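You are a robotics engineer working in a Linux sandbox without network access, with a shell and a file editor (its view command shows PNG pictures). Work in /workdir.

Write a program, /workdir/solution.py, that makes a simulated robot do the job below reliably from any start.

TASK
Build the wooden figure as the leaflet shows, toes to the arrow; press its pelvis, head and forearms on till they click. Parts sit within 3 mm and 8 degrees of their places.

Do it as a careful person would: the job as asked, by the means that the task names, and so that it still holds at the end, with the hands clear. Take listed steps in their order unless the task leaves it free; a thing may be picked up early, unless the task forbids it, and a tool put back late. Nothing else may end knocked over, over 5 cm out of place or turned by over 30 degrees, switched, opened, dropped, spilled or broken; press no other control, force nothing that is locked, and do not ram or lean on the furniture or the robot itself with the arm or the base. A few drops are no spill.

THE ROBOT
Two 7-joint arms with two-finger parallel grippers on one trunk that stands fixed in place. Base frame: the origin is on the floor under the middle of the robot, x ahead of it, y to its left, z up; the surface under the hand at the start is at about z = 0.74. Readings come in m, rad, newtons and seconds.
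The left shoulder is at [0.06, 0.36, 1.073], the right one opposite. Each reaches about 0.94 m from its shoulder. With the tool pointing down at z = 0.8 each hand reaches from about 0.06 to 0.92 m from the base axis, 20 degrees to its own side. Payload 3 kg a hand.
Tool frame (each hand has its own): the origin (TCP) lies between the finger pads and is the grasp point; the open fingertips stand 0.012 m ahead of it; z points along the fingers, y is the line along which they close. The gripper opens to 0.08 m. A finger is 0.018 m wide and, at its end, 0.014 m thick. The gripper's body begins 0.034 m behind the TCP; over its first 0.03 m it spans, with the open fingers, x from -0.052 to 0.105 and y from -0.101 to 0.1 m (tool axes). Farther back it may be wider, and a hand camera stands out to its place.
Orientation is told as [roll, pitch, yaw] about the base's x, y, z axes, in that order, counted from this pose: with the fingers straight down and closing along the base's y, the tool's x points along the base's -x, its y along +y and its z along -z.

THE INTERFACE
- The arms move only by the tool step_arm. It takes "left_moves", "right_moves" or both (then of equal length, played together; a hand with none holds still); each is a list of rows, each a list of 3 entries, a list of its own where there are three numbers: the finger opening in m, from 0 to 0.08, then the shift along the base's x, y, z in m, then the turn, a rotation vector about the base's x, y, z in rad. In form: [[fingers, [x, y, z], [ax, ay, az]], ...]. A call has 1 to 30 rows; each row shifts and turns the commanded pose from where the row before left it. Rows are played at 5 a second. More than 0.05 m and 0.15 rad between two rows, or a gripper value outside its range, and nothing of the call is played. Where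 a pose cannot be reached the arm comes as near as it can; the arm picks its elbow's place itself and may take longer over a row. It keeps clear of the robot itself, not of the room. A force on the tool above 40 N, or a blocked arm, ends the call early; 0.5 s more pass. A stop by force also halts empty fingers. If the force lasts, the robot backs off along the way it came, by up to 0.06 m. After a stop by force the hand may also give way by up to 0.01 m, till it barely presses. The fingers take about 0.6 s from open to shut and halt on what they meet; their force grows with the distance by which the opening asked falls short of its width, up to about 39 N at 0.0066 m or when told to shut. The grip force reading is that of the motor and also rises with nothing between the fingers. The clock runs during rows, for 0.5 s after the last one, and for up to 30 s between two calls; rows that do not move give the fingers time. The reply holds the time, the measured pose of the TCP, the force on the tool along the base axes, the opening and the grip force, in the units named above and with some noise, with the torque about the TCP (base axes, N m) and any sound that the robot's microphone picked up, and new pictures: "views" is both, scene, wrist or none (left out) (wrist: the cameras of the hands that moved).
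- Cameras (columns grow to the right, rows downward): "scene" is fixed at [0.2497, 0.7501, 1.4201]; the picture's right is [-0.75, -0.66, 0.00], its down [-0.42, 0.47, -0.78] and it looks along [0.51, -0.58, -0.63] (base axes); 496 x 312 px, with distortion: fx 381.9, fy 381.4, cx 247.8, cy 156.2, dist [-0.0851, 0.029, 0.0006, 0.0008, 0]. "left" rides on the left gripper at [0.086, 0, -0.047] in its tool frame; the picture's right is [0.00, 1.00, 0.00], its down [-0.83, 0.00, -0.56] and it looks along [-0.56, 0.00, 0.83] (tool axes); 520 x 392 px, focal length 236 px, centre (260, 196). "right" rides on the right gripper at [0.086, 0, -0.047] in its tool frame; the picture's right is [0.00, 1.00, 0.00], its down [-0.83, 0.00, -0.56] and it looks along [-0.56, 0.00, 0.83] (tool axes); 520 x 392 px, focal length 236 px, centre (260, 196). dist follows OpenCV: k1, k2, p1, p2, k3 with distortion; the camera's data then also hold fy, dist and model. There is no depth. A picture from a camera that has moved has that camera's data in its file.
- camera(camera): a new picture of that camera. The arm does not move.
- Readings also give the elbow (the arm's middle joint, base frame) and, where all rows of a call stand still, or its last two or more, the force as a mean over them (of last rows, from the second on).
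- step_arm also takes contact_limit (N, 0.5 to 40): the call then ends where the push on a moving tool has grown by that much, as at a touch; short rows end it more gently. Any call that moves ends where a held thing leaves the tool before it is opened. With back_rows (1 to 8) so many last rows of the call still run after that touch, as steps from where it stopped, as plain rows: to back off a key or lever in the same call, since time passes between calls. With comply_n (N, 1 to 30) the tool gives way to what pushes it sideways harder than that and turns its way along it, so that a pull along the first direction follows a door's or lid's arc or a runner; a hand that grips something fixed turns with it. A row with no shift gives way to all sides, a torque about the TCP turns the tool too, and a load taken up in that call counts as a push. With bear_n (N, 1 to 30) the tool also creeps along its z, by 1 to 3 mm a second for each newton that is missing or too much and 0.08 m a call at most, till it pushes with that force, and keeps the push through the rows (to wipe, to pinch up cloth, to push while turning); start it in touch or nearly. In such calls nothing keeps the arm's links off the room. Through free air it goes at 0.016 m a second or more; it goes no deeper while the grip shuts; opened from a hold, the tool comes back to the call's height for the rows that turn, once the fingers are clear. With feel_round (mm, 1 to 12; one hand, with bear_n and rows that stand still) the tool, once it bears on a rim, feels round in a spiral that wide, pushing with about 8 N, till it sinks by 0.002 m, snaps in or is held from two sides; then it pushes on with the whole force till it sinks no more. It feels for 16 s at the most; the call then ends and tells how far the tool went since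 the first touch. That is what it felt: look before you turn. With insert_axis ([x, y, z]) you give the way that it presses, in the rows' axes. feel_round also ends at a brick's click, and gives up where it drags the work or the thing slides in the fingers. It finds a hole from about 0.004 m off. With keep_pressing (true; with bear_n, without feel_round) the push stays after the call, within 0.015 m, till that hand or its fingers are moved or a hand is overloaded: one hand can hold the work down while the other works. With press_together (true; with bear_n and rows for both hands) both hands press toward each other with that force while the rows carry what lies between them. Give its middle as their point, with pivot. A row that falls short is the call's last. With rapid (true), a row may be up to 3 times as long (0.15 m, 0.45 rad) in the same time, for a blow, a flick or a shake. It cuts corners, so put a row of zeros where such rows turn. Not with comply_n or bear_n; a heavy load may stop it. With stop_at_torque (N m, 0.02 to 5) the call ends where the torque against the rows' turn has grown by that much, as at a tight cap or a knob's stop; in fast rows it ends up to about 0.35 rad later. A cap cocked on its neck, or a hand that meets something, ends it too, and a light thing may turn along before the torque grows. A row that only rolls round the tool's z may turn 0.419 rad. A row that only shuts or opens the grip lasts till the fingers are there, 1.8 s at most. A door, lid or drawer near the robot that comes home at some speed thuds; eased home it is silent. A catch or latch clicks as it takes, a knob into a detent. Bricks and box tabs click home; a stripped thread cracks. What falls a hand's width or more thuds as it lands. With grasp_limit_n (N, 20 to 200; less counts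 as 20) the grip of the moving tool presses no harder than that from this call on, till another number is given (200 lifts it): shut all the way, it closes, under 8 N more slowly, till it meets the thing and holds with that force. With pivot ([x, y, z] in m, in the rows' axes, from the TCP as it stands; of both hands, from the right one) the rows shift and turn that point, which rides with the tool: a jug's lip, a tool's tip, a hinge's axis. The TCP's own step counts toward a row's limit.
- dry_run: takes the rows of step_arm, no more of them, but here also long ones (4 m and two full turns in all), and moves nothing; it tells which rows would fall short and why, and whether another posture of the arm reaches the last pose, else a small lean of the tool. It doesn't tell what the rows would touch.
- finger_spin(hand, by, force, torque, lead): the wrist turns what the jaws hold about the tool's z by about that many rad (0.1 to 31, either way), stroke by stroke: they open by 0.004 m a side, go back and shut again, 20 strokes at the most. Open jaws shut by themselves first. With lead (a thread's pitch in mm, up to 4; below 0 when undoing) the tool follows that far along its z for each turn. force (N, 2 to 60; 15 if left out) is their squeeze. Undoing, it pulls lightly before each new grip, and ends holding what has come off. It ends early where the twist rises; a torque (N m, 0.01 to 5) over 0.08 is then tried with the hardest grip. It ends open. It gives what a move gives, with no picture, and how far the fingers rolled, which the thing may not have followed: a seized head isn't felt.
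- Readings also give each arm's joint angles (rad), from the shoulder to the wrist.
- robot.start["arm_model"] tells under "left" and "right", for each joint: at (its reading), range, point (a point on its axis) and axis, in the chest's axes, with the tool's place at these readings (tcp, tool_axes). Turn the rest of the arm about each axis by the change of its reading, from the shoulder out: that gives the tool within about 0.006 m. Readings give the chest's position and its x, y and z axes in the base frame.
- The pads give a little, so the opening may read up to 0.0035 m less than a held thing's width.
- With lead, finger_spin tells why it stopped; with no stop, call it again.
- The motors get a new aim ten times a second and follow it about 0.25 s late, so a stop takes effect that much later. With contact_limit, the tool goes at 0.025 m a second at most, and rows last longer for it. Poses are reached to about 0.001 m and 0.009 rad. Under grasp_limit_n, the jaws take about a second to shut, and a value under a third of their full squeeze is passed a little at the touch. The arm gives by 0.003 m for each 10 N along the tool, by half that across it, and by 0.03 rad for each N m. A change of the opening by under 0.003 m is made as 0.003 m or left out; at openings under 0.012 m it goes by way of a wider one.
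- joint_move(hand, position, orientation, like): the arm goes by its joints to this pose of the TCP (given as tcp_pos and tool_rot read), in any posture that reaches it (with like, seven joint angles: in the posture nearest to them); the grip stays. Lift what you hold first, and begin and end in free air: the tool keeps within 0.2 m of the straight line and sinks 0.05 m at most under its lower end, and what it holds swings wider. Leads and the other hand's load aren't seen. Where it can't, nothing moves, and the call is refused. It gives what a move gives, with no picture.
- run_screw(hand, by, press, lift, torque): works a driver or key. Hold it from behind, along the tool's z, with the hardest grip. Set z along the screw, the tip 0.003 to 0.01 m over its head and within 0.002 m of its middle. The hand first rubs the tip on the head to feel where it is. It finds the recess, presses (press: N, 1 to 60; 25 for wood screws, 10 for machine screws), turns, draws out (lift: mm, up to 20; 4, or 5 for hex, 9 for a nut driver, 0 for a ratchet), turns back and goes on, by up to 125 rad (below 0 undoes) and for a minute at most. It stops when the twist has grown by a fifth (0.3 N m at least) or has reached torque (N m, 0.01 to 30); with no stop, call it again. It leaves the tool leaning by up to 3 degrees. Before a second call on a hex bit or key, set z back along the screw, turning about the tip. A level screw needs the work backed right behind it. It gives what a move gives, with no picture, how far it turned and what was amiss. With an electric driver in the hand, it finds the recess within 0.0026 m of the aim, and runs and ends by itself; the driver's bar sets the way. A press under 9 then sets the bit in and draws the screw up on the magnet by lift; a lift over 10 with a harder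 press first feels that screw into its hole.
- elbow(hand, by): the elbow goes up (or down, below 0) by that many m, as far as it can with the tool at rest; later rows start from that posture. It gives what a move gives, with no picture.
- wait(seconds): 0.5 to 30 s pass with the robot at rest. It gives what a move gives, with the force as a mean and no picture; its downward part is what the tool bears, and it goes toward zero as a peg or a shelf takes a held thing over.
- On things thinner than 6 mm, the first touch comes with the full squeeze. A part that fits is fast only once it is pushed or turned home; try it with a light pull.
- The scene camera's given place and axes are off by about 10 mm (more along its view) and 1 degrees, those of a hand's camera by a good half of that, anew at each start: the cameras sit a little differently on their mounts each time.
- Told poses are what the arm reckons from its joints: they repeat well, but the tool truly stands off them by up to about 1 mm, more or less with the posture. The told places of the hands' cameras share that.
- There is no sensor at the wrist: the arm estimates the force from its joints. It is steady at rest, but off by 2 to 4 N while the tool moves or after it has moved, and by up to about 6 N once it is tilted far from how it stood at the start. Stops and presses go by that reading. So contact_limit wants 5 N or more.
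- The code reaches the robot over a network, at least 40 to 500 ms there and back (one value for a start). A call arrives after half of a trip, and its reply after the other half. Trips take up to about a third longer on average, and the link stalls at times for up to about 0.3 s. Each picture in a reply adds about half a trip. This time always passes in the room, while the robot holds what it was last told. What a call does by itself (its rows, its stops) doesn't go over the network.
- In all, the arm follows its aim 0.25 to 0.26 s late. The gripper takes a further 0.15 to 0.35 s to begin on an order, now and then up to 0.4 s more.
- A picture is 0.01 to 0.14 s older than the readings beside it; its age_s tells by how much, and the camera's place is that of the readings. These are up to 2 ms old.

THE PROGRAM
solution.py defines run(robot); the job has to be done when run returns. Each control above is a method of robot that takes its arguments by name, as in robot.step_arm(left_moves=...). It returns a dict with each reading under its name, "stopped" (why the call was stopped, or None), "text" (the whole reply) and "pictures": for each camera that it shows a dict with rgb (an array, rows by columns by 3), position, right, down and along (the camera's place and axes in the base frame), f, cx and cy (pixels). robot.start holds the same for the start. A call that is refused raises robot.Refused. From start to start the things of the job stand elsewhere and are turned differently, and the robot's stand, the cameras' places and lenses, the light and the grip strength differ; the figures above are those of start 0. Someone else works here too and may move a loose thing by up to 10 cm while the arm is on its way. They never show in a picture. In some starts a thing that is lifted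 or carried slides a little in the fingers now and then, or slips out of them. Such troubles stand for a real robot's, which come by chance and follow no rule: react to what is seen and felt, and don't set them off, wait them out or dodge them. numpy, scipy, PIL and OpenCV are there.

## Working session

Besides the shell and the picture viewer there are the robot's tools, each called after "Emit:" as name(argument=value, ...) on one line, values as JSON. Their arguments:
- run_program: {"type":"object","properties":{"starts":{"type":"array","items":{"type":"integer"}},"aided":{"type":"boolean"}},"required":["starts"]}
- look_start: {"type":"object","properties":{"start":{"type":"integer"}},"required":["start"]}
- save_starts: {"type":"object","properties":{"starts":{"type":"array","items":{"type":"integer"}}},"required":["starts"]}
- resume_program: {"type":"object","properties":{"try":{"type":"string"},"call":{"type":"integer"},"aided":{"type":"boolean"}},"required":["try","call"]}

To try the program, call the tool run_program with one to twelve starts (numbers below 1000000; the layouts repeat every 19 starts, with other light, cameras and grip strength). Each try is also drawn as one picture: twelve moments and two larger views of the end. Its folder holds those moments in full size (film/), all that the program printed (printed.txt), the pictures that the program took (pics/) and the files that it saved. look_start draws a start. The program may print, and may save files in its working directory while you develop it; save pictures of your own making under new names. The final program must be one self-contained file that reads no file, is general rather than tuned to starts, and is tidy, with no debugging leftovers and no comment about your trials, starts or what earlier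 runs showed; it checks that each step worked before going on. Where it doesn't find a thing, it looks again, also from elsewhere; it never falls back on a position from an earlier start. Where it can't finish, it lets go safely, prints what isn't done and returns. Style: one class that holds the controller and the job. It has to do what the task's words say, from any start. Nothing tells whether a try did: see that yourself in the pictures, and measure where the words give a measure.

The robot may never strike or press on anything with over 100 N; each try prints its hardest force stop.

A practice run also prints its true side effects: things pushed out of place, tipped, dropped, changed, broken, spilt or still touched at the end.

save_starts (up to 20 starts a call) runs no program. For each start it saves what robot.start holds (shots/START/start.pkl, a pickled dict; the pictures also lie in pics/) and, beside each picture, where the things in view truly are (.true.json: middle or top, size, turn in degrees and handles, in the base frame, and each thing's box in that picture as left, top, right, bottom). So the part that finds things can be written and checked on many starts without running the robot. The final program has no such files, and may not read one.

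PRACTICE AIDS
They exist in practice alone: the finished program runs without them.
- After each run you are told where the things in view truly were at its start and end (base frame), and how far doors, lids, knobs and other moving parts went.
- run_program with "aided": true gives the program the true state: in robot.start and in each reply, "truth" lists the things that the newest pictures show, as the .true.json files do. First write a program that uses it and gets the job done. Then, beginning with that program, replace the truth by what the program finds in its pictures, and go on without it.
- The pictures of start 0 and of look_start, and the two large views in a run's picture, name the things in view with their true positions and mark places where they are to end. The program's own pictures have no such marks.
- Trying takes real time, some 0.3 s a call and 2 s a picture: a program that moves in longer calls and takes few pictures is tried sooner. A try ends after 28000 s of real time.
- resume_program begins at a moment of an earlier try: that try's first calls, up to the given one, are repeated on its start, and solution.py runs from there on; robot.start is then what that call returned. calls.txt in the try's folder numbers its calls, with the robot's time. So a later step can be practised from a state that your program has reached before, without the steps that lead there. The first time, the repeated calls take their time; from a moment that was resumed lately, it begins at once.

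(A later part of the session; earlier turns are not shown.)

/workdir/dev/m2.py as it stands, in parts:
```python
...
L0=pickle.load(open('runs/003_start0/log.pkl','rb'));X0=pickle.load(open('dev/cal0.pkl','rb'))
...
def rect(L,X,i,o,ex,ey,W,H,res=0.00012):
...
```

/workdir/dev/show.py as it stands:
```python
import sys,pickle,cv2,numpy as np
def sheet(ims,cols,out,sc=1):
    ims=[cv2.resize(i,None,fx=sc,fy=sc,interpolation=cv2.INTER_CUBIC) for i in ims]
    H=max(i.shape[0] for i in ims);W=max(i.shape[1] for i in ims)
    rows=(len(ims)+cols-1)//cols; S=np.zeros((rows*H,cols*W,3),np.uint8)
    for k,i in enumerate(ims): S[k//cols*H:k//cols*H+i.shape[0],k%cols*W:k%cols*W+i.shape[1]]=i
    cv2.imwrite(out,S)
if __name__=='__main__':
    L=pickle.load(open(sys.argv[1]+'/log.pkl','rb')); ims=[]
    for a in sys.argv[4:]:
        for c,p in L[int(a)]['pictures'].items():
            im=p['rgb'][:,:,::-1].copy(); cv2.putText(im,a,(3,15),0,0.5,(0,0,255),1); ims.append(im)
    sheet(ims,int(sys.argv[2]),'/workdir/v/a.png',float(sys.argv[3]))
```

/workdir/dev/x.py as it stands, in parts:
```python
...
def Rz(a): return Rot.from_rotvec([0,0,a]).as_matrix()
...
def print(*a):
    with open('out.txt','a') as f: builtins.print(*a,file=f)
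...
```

View /workdir/v/a.png

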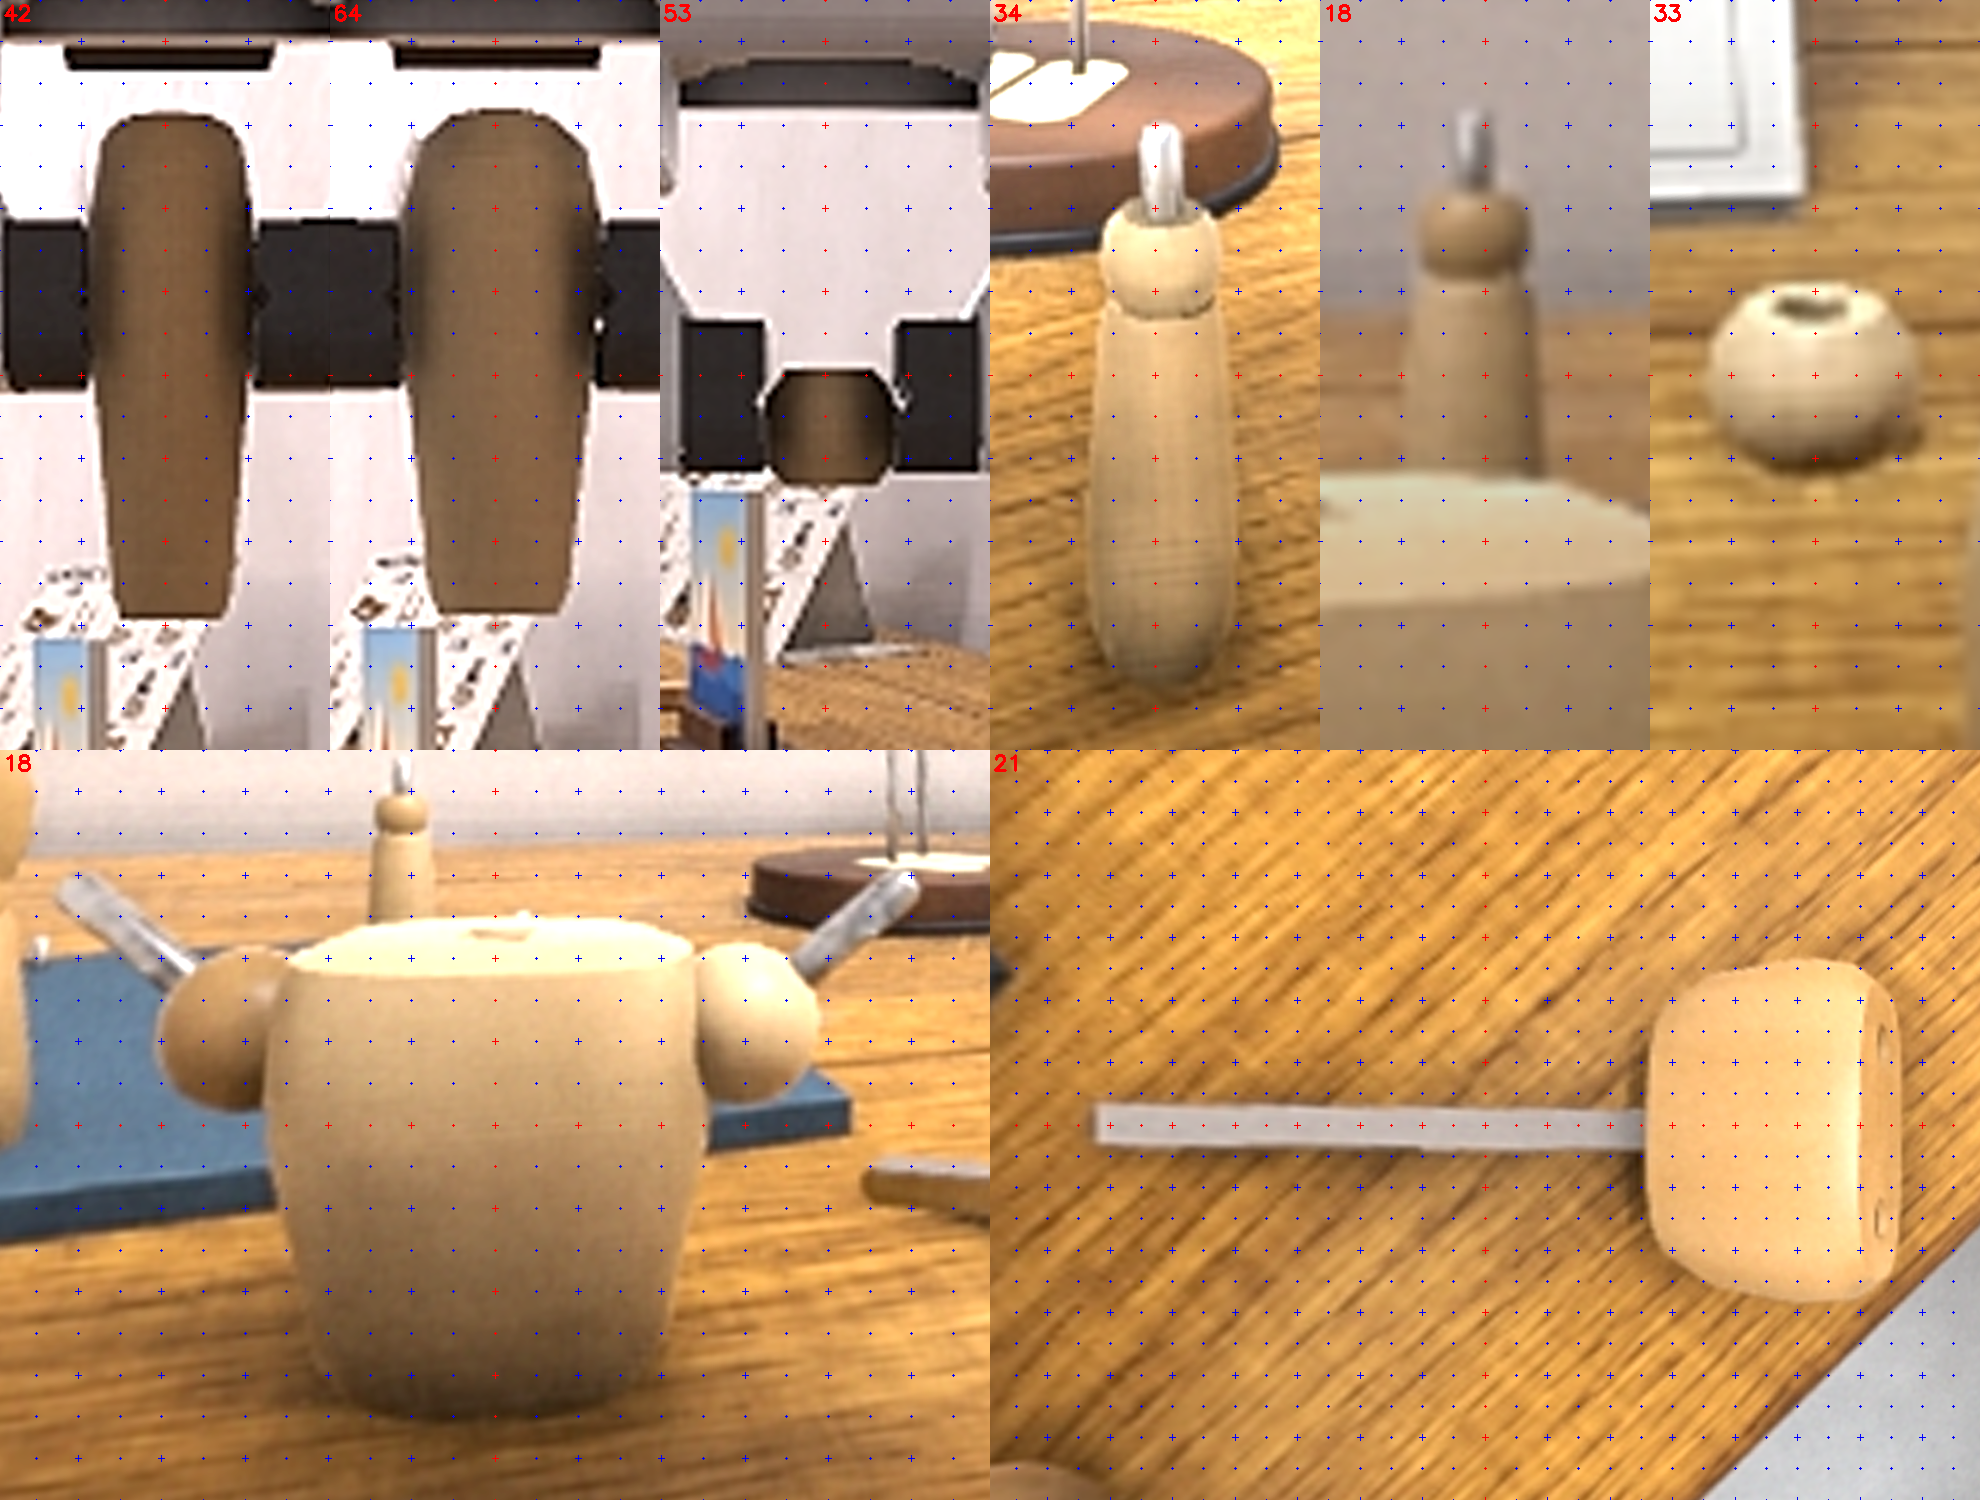

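```bash
cd /workdir; cat > dev/m3.py <<'E'
from m2 import *
Z=np.array([0,0,1.])
r=lambda a:Rz(np.radians(a))
a=[rect(L0,X0,35,[0.611,0.089,0.755],r(-109)[:,0],r(-109)[:,1],330,600),rect(L0,X0,31,[0.578,0.256,0.755],r(-45)[:,0],r(-45)[:,1],330,600),rect(L0,X0,31,np.array([0.578,0.256,0.7475])-r(-45)[:,0]*0.01,r(-45)[:,1],Z,500,600),
 rect(L0,X0,25,[0.639,-0.383,0.7535],None,r(-5)[:,1],400,600),rect(L0,X0,25,[0.532,-0.368,0.752],[1,0,0],[0,1,0],420,600)]
b=[rect(L0,X0,18,[0.648,-0.34,0.783],None,Z,330,750),rect(L0,X0,28,[0.648,-0.34,0.783],None,Z,330,750),rect(L0,X0,20,[0.645,-0.28,0.783],None,Z,330,750),rect(L0,X0,23,[0.565,-0.15,0.7895],r(110)[:,1],r(110)[:,0],400,750),rect(L0,X0,22,np.array([0.556,-0.045,0.756])+r(135)[:,0]*0.0635,r(135)[:,1],Z+r(135)[:,0]*-0.1,590,750)]
cv2.imwrite('v/a.png',np.vstack([np.hstack(a),np.hstack(b)]))
E
python3 dev/m3.py; python3 - <<'E'
import pickle,glob
seen=set()
for d in glob.glob('/workdir/runs/00[56]_*'):
    for l in pickle.load(open(d+'/log.pkl','rb')):
        for t in l.get('truth',[]):
            k=(t['name'],tuple(t['size']))
            if k not in seen: seen.add(k); print(d[-2:],t)
E
```

```text
34 {'name': 'figure base', 'centre': [0.665, -0.076, 0.832], 'size': [0.136, 0.136, 0.184], 'yaw': 170.0, 'tilt': 0, 'foot_top_z': [0.74, 0.924]}
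34 {'name': 'figure foot', 'centre': [0.552, 0.278, 0.747], 'size': [0.02, 0.045, 0.015], 'yaw': 169.0, 'tilt': 0, 'foot_top_z': [0.74, 0.755]}
34 {'name': 'figure shin', 'centre': [0.742, 0.403, 0.769], 'size': [0.02, 0.02, 0.058], 'yaw': 76.0, 'tilt': 0, 'foot_top_z': [0.74, 0.798]}
34 {'name': 'knee ball', 'centre': [0.774, 0.056, 0.747], 'size': [0.018, 0.018, 0.014], 'yaw': 105.0, 'tilt': 0, 'foot_top_z': [0.74, 0.754]}
34 {'name': 'figure thigh', 'centre': [0.715, 0.046, 0.769], 'size': [0.024, 0.024, 0.058], 'yaw': -114.0, 'tilt': 0, 'foot_top_z': [0.74, 0.798]}
34 {'name': 'waist ball', 'centre': [0.848, -0.354, 0.756], 'size': [0.026, 0.026, 0.017], 'yaw': -107.0, 'tilt': 0, 'foot_top_z': [0.748, 0.765]}
34 {'name': 'figure chest', 'centre': [0.828, -0.136, 0.77], 'size': [0.101, 0.032, 0.06], 'yaw': -24.0, 'tilt': 0, 'foot_top_z': [0.74, 0.8]}
34 {'name': 'figure neck', 'centre': [0.595, -0.286, 0.746], 'size': [0.017, 0.017, 0.012], 'yaw': 152.0, 'tilt': 0, 'foot_top_z': [0.74, 0.752]}
34 {'name': 'upper arm', 'centre': [0.609, -0.418, 0.77], 'size': [0.018, 0.018, 0.061], 'yaw': 136.0, 'tilt': 0, 'foot_top_z': [0.74, 0.801]}
34 {'name': 'figure pelvis', 'centre': [0.816, -0.546, 0.754], 'size': [0.052, 0.029, 0.127], 'yaw': -14.0, 'tilt': 101, 'foot_top_z': [0.727, 0.781]}
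34 {'name': 'figure head', 'centre': [0.875, -0.484, 0.754], 'size': [0.029, 0.029, 0.041], 'yaw': -74.0, 'tilt': 84, 'foot_top_z': [0.733, 0.775]}
34 {'name': 'figure forearm', 'centre': [0.675, -0.396, 0.783], 'size': [0.017, 0.015, 0.071], 'yaw': -98.0, 'tilt': 0, 'foot_top_z': [0.748, 0.819]}
27 {'name': 'peg board', 'centre': [0.731, 0.23, 0.749], 'size': [0.192, 0.132, 0.018], 'yaw': -91.0, 'tilt': 0, 'foot_top_z': [0.74, 0.757]}
27 {'name': 'peg board', 'centre': [0.72, -0.31, 0.749], 'size': [0.232, 0.212, 0.018], 'yaw': -90.0, 'tilt': 0, 'foot_top_z': [0.74, 0.757]}/workdir/dev/m2.py:18: RuntimeWarning: divide by zero encountered in scalar divide
  im=np.clip(im*(1.0*150/im.mean()),0,255).astype(np.uint8)
/workdir/dev/m2.py:18: RuntimeWarning: invalid value encountered in multiply
  im=np.clip(im*(1.0*150/im.mean()),0,255).astype(np.uint8)
/workdir/dev/m2.py:18: RuntimeWarning: invalid value encountered in cast
  im=np.clip(im*(1.0*150/im.mean()),0,255).astype(np.uint8)
```

View /workdir/v/a.png

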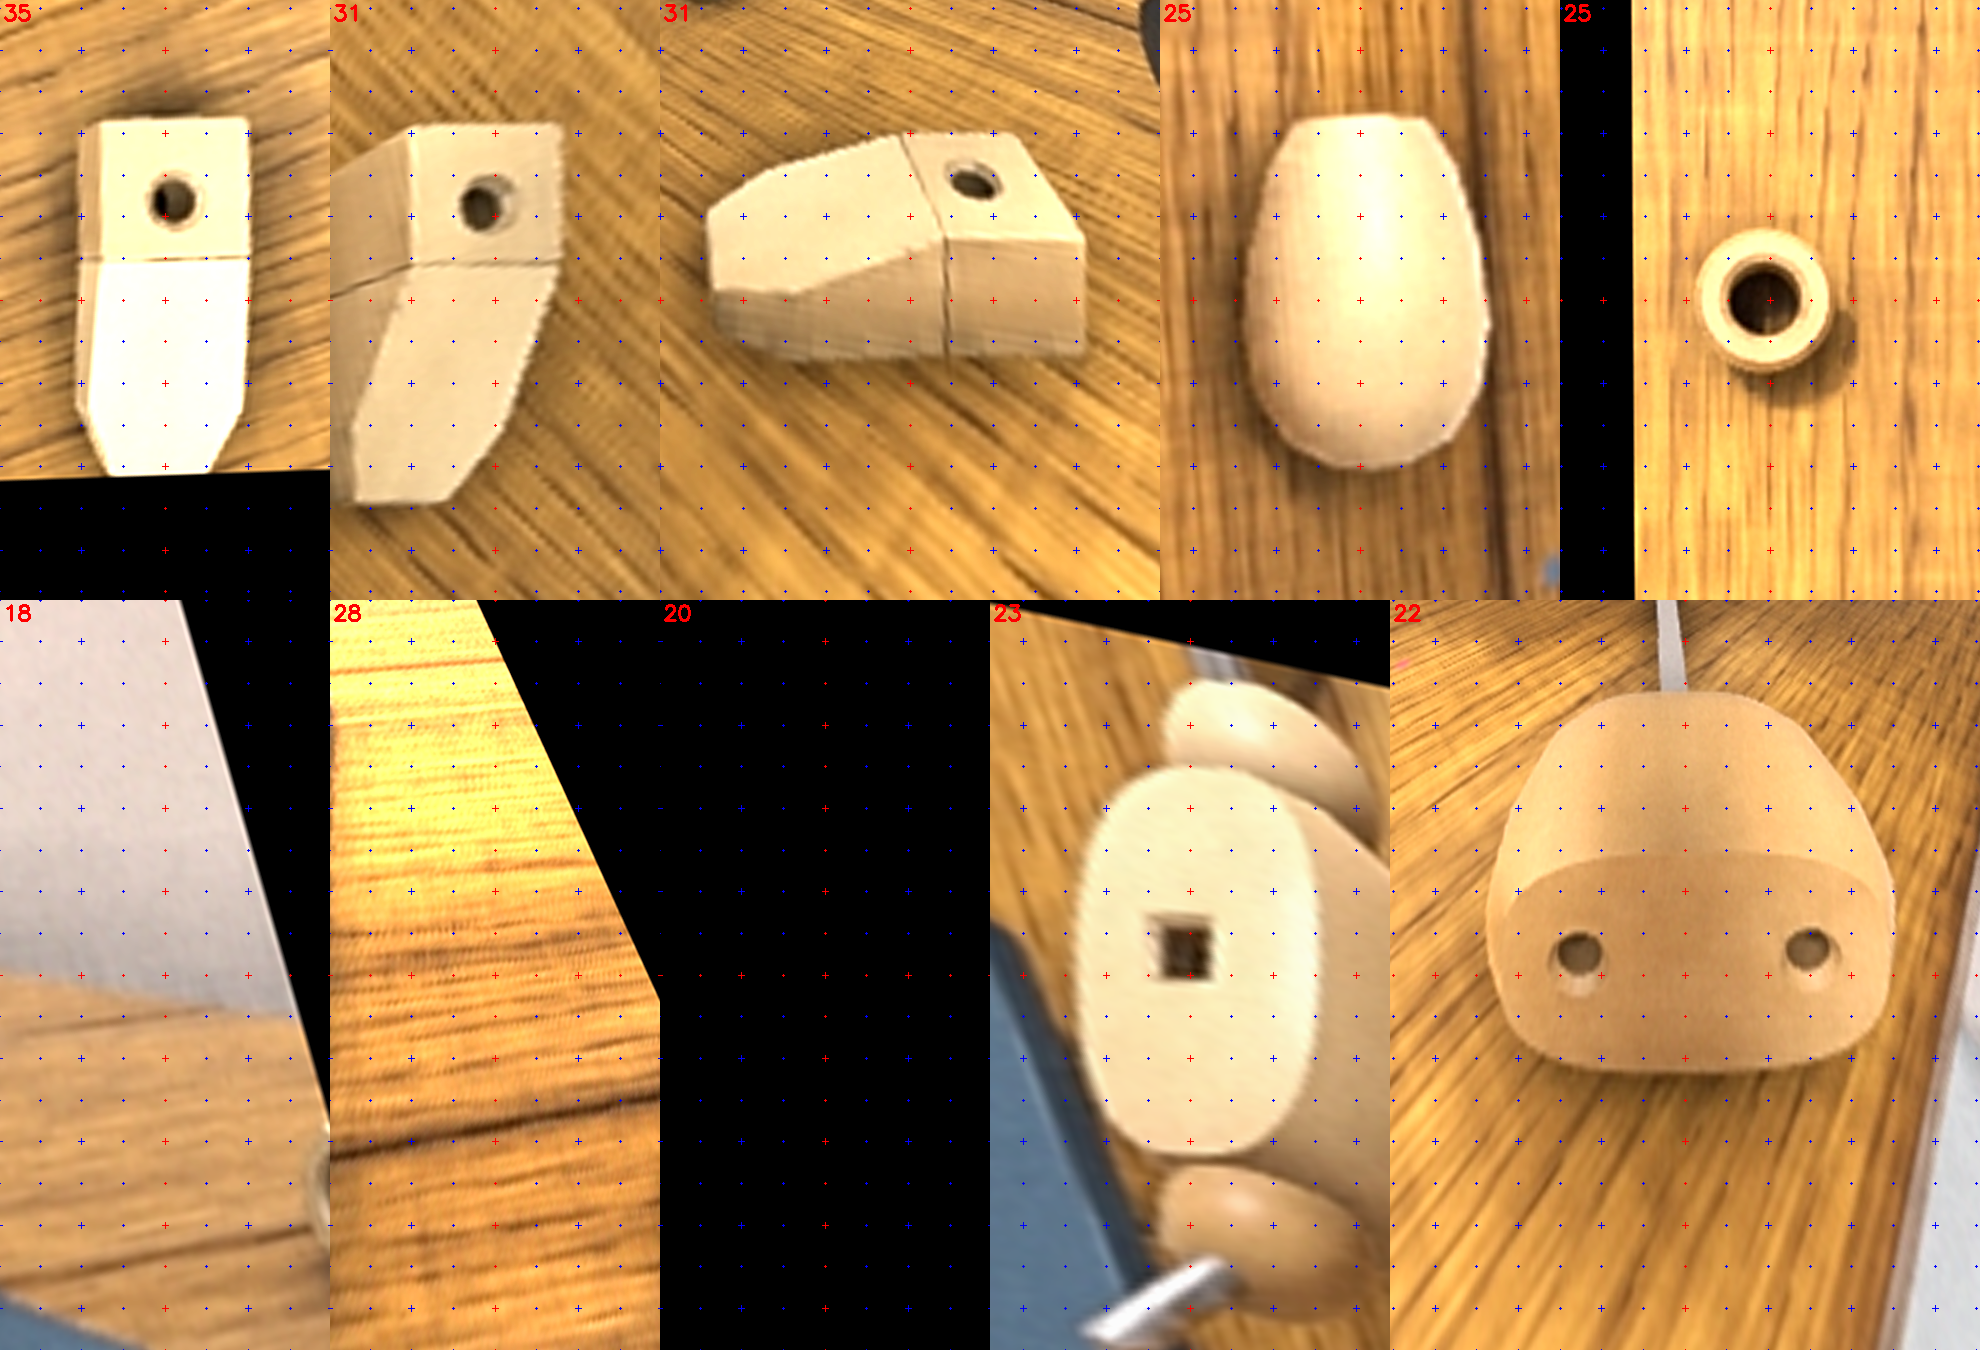

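```bash
cd /workdir; ls; ls dev runs; cat dev/x.py; cat dev/cal.py
```

```text
dev
geo.py
pics
runs
shots
solution.py
start0
v
dev:
__pycache__
c2.py
cal.py
cal0.pkl
cal5.pkl
cal6.pkl
m1.py
m2.py
m3.py
show.py
x.py

runs:
002_start0
003_start0
004_start5
005_start5
006_start19
006_start20
006_start21
006_start23
006_start24
006_start27
006_start29
006_start32
006_start34
006_start35
import numpy as np, os, sys, time, pickle
from scipy.spatial.transform import Rotation as Rot
T0=np.diag([-1.,1,-1])
def rpy(r,p,y): return Rot.from_euler('xyz',[r,p,y]).as_matrix()@T0
def Rz(a): return Rot.from_rotvec([0,0,a]).as_matrix()
import builtins
def print(*a):
    with open('out.txt','a') as f: builtins.print(*a,file=f)
class C:
    def __init__(s,robot):
        s.r=robot; s.last=robot.start; s.log=[]; s.w={'left':0.08,'right':0.08}
        s.keep(robot.start)
    def keep(s,r):
        s.last={**s.last,**r} if 'left_tcp_pos' not in r else r
        for t in r.get('truth',[]): pass
        if r.get('truth'): s.truth=r['truth']
        if r.get('pictures'):
            s.log.append(r); pickle.dump(s.log,open('log.pkl','wb'))
    def pose(s,h): return np.array(s.last[h+'_tcp_pos']), rpy(*s.last[h+'_tool_rot'])
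    def go(s,h,p,R=None,w=None,views='wrist',v=0.03,still=2,**k):
        p0,R0=s.pose(h)
        if R is None: R=R0
        if w is None: w=s.w[h]
        s.w[h]=w
        d=np.array(p)-p0; rv=Rot.from_matrix(R@R0.T).as_rotvec()
        n=int(max(np.linalg.norm(d)/v,np.linalg.norm(rv)/0.12))+1
        rows=[[w,list(d/n),list(rv/n)]]*n+[[w,[0,0,0],[0,0,0]]]*still
        while len(rows)>30:
            s.keep(s.r.step_arm(**{h+'_moves':rows[:25]},**k)); rows=rows[25:]
        s.keep(s.r.step_arm(**{h+'_moves':rows},views=views,**k))
        p1,R1=s.pose(h); L=s.last
        print(len(s.log)-1,h[0],np.round(p1[2],4),np.round(1000*(p1-p),1),np.round(1000*Rot.from_matrix(R1@R.T).as_rotvec()).astype(int),(L['stopped'] or '')[:70],L['time'],L[h+'_contact_force'],L[h+'_grip_width'],*extra(L))
        return s.last
    def cam(s,c): s.keep(s.r.camera(camera=c)); print(len(s.log)-1,'cam',c)

    def T(s,name,near=None):
        c=[t for t in s.truth if name in t['name']]
        if near is not None: c.sort(key=lambda t:np.linalg.norm(np.array(t['centre'][:2])-near[:2]))
        return np.array(c[0]['centre']),np.radians(c[0]['yaw']),c[0]
    def fine(s,h,p,R=None,n=2,**k):
        vw=k.pop('views','none')
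        for i in range(n): s.go(h,p,R,views='none' if i<n-1 else vw,**k)
    def grip(s,h,w,views='none',**k):
        s.w[h]=w; s.keep(s.r.step_arm(**{h+'_moves':[[w,[0,0,0],[0,0,0]]]*4},views=views,**k)); L=s.last
        print(len(s.log)-1,'grip',L[h+'_grip_width'],L[h+'_grasp_force'],L[h+'_contact_force'],L['stopped'],extra(L))
    def calib(s,h,y):
        for p,R in [([0.62,y,0.95],rpy(0,0,0)),([0.62,y,0.95],rpy(0,0.5,0)),([0.62,y,0.95],rpy(0,0.3,0.9)),([0.62,y,0.95],rpy(0,0.3,-0.9)),([0.62,y,0.95],rpy(0.45,0.3,0)),([0.62,y,0.95],rpy(-0.45,0.3,0)),([0.62,y,1.02],rpy(0,0.3,0)),([0.55,y,0.88],rpy(0,-0.25,0))]:
            s.go(h,p,R)
def extra(L):
    return [l for l in L['text'].split('\n') if not l.startswith(('left_','right_','time','chest','left joints','right joints','stop'))]
import numpy as np, cv2, pickle, sys, time
from scipy.spatial.transform import Rotation as Rot
from scipy.optimize import least_squares
sys.path.insert(0,'/workdir/dev')
from x import rpy
np.set_printoptions(precision=4,suppress=True,linewidth=200)
def told(p):
    R=np.column_stack([p['right'],p['down'],p['along']]); u,_,vt=np.linalg.svd(R); return np.array(p['position'],float),u@vt
def true_cam(p,x):
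    c,R=told(p); return c+R@x[:3], R@Rot.from_rotvec(x[3:6]).as_matrix(), p['f']*(1+x[7])
def proj(cam,P,p):
    c,R,f=cam; q=(P-c)@R; return q[...,:2]/q[...,2:]*f+[p['cx']-.5,p['cy']-.5]
def back(cam,uv,z,p):
    c,R,f=cam; d=np.c_[(uv-[p['cx']-.5,p['cy']-.5])/f,np.ones(len(uv))]@R.T; return c+d*((z-c[2])/d[:,2])[:,None]
def tablemask(rgb):
    b=cv2.GaussianBlur(rgb.astype(np.float32),(0,0),1.5)+1
    return ((b[...,2]/b[...,0]<0.5)&(b[...,1]/b[...,0]>0.55)&(b[...,1]/b[...,0]<0.9)).astype(np.uint8)
def calibrate(pics,free_f=False,verbose=True):
    x=np.zeros(8); res=0.0008
    cen=np.mean([back(true_cam(p,x),np.array([[260.,170]]),0.74,p)[0] for p in pics],0)
    n=420; g=(np.arange(n)-n/2)*res
    for it,srch in enumerate([26,6,3]):
        G=np.stack(np.broadcast_arrays(cen[0]+g[None,:],cen[1]+g[:,None],0.74+x[6]),-1)
        O=[];M=[]
        for p in pics:
            cam=true_cam(p,x); uv=proj(cam,G,p).astype(np.float32)
            gr=np.log(p['rgb'][...,:2].astype(np.float32).mean(2)+10)
            o=cv2.remap(gr,uv[...,0],uv[...,1],cv2.INTER_CUBIC)
            o=cv2.GaussianBlur(o,(0,0),0.8)-cv2.GaussianBlur(o,(0,0),4)
            m=cv2.remap(tablemask(p['rgb']),uv[...,0],uv[...,1],cv2.INTER_NEAREST)
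            d=G-cam[0]; dist=np.linalg.norm(d,axis=2)
            m=m*((d@cam[1][:,2]>0.02)&(dist<0.42)&(-d[...,2]/dist>0.5))
            O.append(o*cv2.erode(m,np.ones((5,5))));M.append(m)
        obs=[];hp=20
        for i in range(len(pics)):
            for j in range(i+1,len(pics)):
                ok=cv2.blur((M[i]*M[j]).astype(np.float32),(2*hp+1,)*2)>0.93
                A=[];B=[]
                for r in range(hp+srch,n-hp-srch,24):
                    for c in range(hp+srch,n-hp-srch,24):
                        if not ok[r,c]: continue
                        S=cv2.matchTemplate(O[j][r-hp-srch:r+hp+srch+1,c-hp-srch:c+hp+srch+1],O[i][r-hp:r+hp+1,c-hp:c+hp+1],cv2.TM_CCOEFF_NORMED)
                        _,v,_,(a,b)=cv2.minMaxLoc(S)
                        if v<0.55 or min(a,b)<1 or max(a,b)>2*srch-1: continue
                        s=S[b-1:b+2,a-1:a+2]
                        H=np.array([[s[1,0]+s[1,2]-2*v,(s[2,2]+s[0,0]-s[0,2]-s[2,0])/4],[0,s[0,1]+s[2,1]-2*v]]);H[1,0]=H[0,1]
                        if np.linalg.det(H)<1e-5: continue
                        d=-np.linalg.solve(H,[(s[1,2]-s[1,0])/2,(s[2,1]-s[0,1])/2])
                        if abs(d).max()>1: continue
                        A.append(G[r,c]);B.append(G[r,c]+res*np.r_[a-srch+d[0],b-srch+d[1],0])
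                if A: obs.append((i,j,proj(true_cam(pics[i],x),np.array(A),pics[i]),proj(true_cam(pics[j],x),np.array(B),pics[j])))
        def f(x):
            cams=[true_cam(p,x) for p in pics]
            r=[((back(cams[i],a,0.74+x[6],pics[i])-back(cams[j],b,0.74+x[6],pics[j]))[:,:2]*1000).ravel() for i,j,a,b in obs]
            return np.concatenate(r+[[x[7]*(1 if free_f else 1e5)]])
        for sc in ([5,1.5,0.5] if it==0 else [0.4]):
            x=least_squares(f,x,loss='cauchy',f_scale=sc,x_scale=0.001).x
        r=f(x)
        if verbose: print(it,len(r)//2,'med',np.median(abs(r)).round(3),x*1000)
    return x
if __name__=='__main__':
    L=pickle.load(open('runs/003_start0/log.pkl','rb'))
    X={}
    for h,idx in [('left',range(1,9)),('right',range(9,17))]:
        t=time.time()
        pics=[L[i]['pictures'][h] for i in idx]
        X[h]=calibrate(pics); print(time.time()-t); calibrate(pics,True)
        calibrate(pics[1:6]);
        for i in list(idx)[:8]:
            c,R=told(L[i]['pictures'][h]); T=rpy(*L[i][h+'_tool_rot']); print(T.T@(c-L[i][h+'_tcp_pos'])*1000,Rot.from_matrix(T.T@R).as_euler('xyz'))
    pickle.dump(X,open('dev/cal0.pkl','wb'))
```

```bash
cd /workdir; cat dev/show.py; cat dev/m2.py; cat solution.py; ls shots/0 shots/0/pics; python3 -c "
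import json
d=json.load(open('shots/0/pics/000_scene.true.json'))
print(json.dumps(d)[:3000])"
```

```text
import sys,pickle,cv2,numpy as np
def sheet(ims,cols,out,sc=1):
    ims=[cv2.resize(i,None,fx=sc,fy=sc,interpolation=cv2.INTER_CUBIC) for i in ims]
    H=max(i.shape[0] for i in ims);W=max(i.shape[1] for i in ims)
    rows=(len(ims)+cols-1)//cols; S=np.zeros((rows*H,cols*W,3),np.uint8)
    for k,i in enumerate(ims): S[k//cols*H:k//cols*H+i.shape[0],k%cols*W:k%cols*W+i.shape[1]]=i
    cv2.imwrite(out,S)
if __name__=='__main__':
    L=pickle.load(open(sys.argv[1]+'/log.pkl','rb')); ims=[]
    for a in sys.argv[4:]:
        for c,p in L[int(a)]['pictures'].items():
            im=p['rgb'][:,:,::-1].copy(); cv2.putText(im,a,(3,15),0,0.5,(0,0,255),1); ims.append(im)
    sheet(ims,int(sys.argv[2]),'/workdir/v/a.png',float(sys.argv[3]))
from cal import *
from show import sheet
from x import Rz
L0=pickle.load(open('runs/003_start0/log.pkl','rb'));X0=pickle.load(open('dev/cal0.pkl','rb'))
L5=pickle.load(open('runs/005_start5/log.pkl','rb'))
import os
if not os.path.exists('dev/cal5.pkl'):
    pickle.dump({'right':calibrate([l['pictures']['right'] for l in L5[1:9]],verbose=False),'left':calibrate([l['pictures']['left'] for l in L5[9:17]],verbose=False)},open('dev/cal5.pkl','wb'))
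X5=pickle.load(open('dev/cal5.pkl','rb'))
def rect(L,X,i,o,ex,ey,W,H,res=0.00012):
    (h,p),=L[i]['pictures'].items(); cam=true_cam(p,X[h]); o=np.array(o)
    if ex is None:
        ex=np.cross(o-cam[0],ey); ex/=np.linalg.norm(ex)
    a=(np.arange(W)-W/2)*res;b=(np.arange(H)-H/2)*res
    G=o+a[None,:,None]*np.array(ex)-b[:,None,None]*np.array(ey)
    uv=proj(cam,G,p).astype(np.float32)
    im=cv2.remap(p['rgb'][...,::-1],uv[...,0],uv[...,1],cv2.INTER_CUBIC)
    im=np.clip(im*(1.0*150/im.mean()),0,255).astype(np.uint8)
    for r in range(-20,21):
        for c in range(-20,21): cv2.drawMarker(im,(int(W/2+c*0.005/res),int(H/2+r*0.005/res)),(0,0,255) if r==0 or c==0 else (255,0,0),0,7 if r%2==0 and c%2==0 else 2)
    cv2.putText(im,str(i),(3,20),0,0.7,(0,0,255),2)
    return im
if __name__=='__main__':
    Z=[0,0,1.]
    ims=[rect(L5,X5,i,np.array(L5[i]['left_tcp_pos'])+[0,0,dz],None,Z,330,750) for i,dz in [(42,-0.01),(64,-0.01),(53,0)]]
    ims+=[rect(L0,X0,i,o,None,Z,330,750) for i,o in [(34,[0.715,0.067,0.77]),(18,[0.754,-0.165,0.778]),(33,[0.818,0.184,0.748])]]
    a=np.hstack(ims)
    b=np.hstack([rect(L0,X0,18,[0.565,-0.15,0.77],Rz(np.radians(108))[:,0],Z,990,750),rect(L0,X0,21,[0.556,-0.045,0.752],Rz(np.radians(135))[:,0]*np.cos(0.1)+np.array(Z)*0.1,Rz(np.radians(45))[:,0],990,750,0.00016)])
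    cv2.imwrite('v/a.png',np.vstack([a,b]))
import sys; sys.path.insert(0,'/workdir/dev')
from x import *
S=[((0.45,0.38,1.03),(0,0.45,0)),((0.48,0.25,1.0),(0,-0.1,-0.4)),((0.50,0.14,1.03),(0.25,0.3,0.7)),((0.66,0.12,1.02),(0,0.35,-0.3)),((0.78,0.18,1.05),(0.1,0,0)),((0.76,0.42,1.05),(-0.3,0.2,-0.8)),((0.62,0.28,1.10),(0,0.5,0.4)),((0.60,0.45,1.03),(0.1,0.1,0))]
def run(robot):
    c=C(robot)
    for k in range(8):
        tg={}
        p,a=S[k]; tg['left']=(np.array(p),rpy(*a))
        p,a=S[(k+3)%8]; tg['right']=(np.array(p)*[1,-1,1],rpy(-a[0],a[1],-a[2]))
        mv={};n=1
        for h,(p,R) in tg.items():
            p0,R0=c.pose(h); mv[h]=(p-p0,Rot.from_matrix(R@R0.T).as_rotvec()); n=max(n,int(max(np.linalg.norm(mv[h][0])/0.04,np.linalg.norm(mv[h][1])/0.13))+1)
        c.keep(robot.step_arm(views='wrist',**{h+'_moves':[[0.08,list(d/n),list(r/n)]]*n+[[0.08,[0,0,0],[0,0,0]]]*2 for h,(d,r) in mv.items()}))
        print(k,[np.round(1000*(c.pose(h)[0]-tg[h][0])) for h in tg],extra(c.last))
shots/0:
pics
start.pkl

shots/0/pics:
000_left.json
000_left.png
000_left.true.json
000_right.json
000_right.png
000_right.true.json
000_scene.json
000_scene.png
000_scene.true.json
{"time_s": 0.0, "things": [{"name": "figure base", "centre": [0.881, 0.034, 0.832], "size": [0.136, 0.136, 0.184], "yaw": -132.0, "tilt": 0, "foot_top_z": [0.74, 0.924], "box": [254, 125, 276, 143]}, {"name": "figure foot", "centre": [0.578, 0.256, 0.747], "size": [0.02, 0.045, 0.015], "yaw": -45.0, "tilt": 0, "foot_top_z": [0.74, 0.755], "box": [278, 215, 298, 225]}, {"name": "figure shin", "centre": [0.674, 0.22, 0.769], "size": [0.02, 0.02, 0.058], "yaw": -12.0, "tilt": 0, "foot_top_z": [0.74, 0.798], "box": [262, 175, 270, 196]}, {"name": "knee ball", "centre": [0.665, 0.416, 0.747], "size": [0.018,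 0.018, 0.014], "yaw": -174.0, "tilt": 0, "foot_top_z": [0.74, 0.754], "box": [207, 237, 215, 245]}, {"name": "figure thigh", "centre": [0.743, 0.311, 0.777], "size": [0.024, 0.024, 0.058], "yaw": -125.0, "tilt": 0, "foot_top_z": [0.748, 0.806], "box": [214, 179, 224, 200]}, {"name": "figure foot", "centre": [0.611, 0.089, 0.747], "size": [0.02, 0.045, 0.015], "yaw": -109.0, "tilt": 0, "foot_top_z": [0.74, 0.755], "box": [310, 169, 325, 185]}, {"name": "figure shin", "centre": [0.706, 0.111, 0.769], "size": [0.02, 0.02, 0.058], "yaw": 148.0, "tilt": 0, "foot_top_z": [0.74, 0.798], "box": [280, 149, 288, 169]}, {"name": "knee ball", "centre": [0.621, 0.188, 0.747], "size": [0.018, 0.018, 0.014], "yaw": 153.0, "tilt": 0, "foot_top_z": [0.74, 0.754], "box": [287, 192, 295, 200]}, {"name": "figure thigh", "centre": [0.677, 0.172, 0.769], "size": [0.024, 0.024, 0.058], "yaw": 14.0, "tilt": 0, "foot_top_z": [0.74, 0.798], "box": [273, 165, 283, 185]}, {"name": "waist ball", "centre": [0.818, 0.184, 0.748], "size": [0.026, 0.026, 0.017], "yaw": -92.0, "tilt": 0, "foot_top_z": [0.74, 0.757], "box": [229, 155, 239, 165]}, {"name": "figure chest", "centre": [0.565, -0.15, 0.77], "size": [0.101, 0.032, 0.06], "yaw": 105.0, "tilt": 0, "foot_top_z": [0.74, 0.8], "box": [372, 119, 385, 148]}, {"name": "figure neck", "centre": [0.532, -0.368, 0.746], "size": [0.017, 0.017, 0.012], "yaw": 135.0, "tilt": 0, "foot_top_z": [0.74, 0.752], "box": [415, 113, 421, 119]}, {"name": "upper arm", "centre": [0.715, 0.067, 0.77], "size": [0.018, 0.018, 0.061], "yaw": 77.0, "tilt": 0, "foot_top_z": [0.74, 0.801], "box": [287, 140, 294, 160]}, {"name": "upper arm", "centre": [0.754, -0.165, 0.778], "size": [0.018, 0.018, 0.061], "yaw": 93.0, "tilt": 0, "foot_top_z": [0.748, 0.809], "box": [323, 99, 329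, 117]}, {"name": "figure pelvis", "centre": [0.556, -0.045, 0.75], "size": [0.052, 0.029, 0.127], "yaw": 45.0, "tilt": 96, "foot_top_z": [0.728, 0.771], "box": [354, 148, 379, 178]}, {"name": "figure head", "centre": [0.639, -0.383, 0.753], "size": [0.029, 0.029, 0.041], "yaw": -5.0, "tilt": 92, "foot_top_z": [0.734, 0.773], "box": [384, 96, 395, 105]}]}
```

View /workdir/start0/pics/000_scene.png

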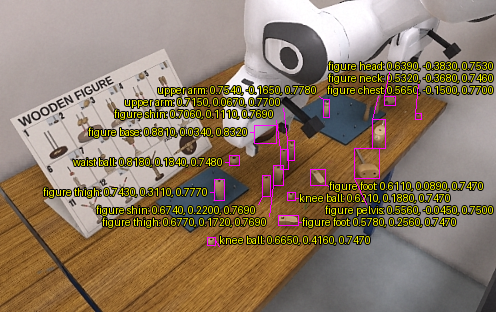

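```bash
cd /workdir; cat geo.py | head -50; ls v pics | head -30; python3 dev/show.py runs/003_start0 3 1.2 18 27 28 21 23 34
```

```text
import numpy as np, pickle
d=pickle.load(open('shots/0/start.pkl','rb'))
p=d['pictures']['left']
def ray(p,u,v): return p['along']+p['right']*(u-p['cx'])/p['f']+p['down']*(v-p['cy'])/p['f']
for u,v in [(201,274),(426,266),(260,347)]:
    r=ray(p,u,v); print(p['position']+r*(0.74-p['position'][2])/r[2])
pics:

v:
a.png
all0.png
all1.png
all2.png
all3.png
all4.png
b.png
left.png
right.png
scene.png
```

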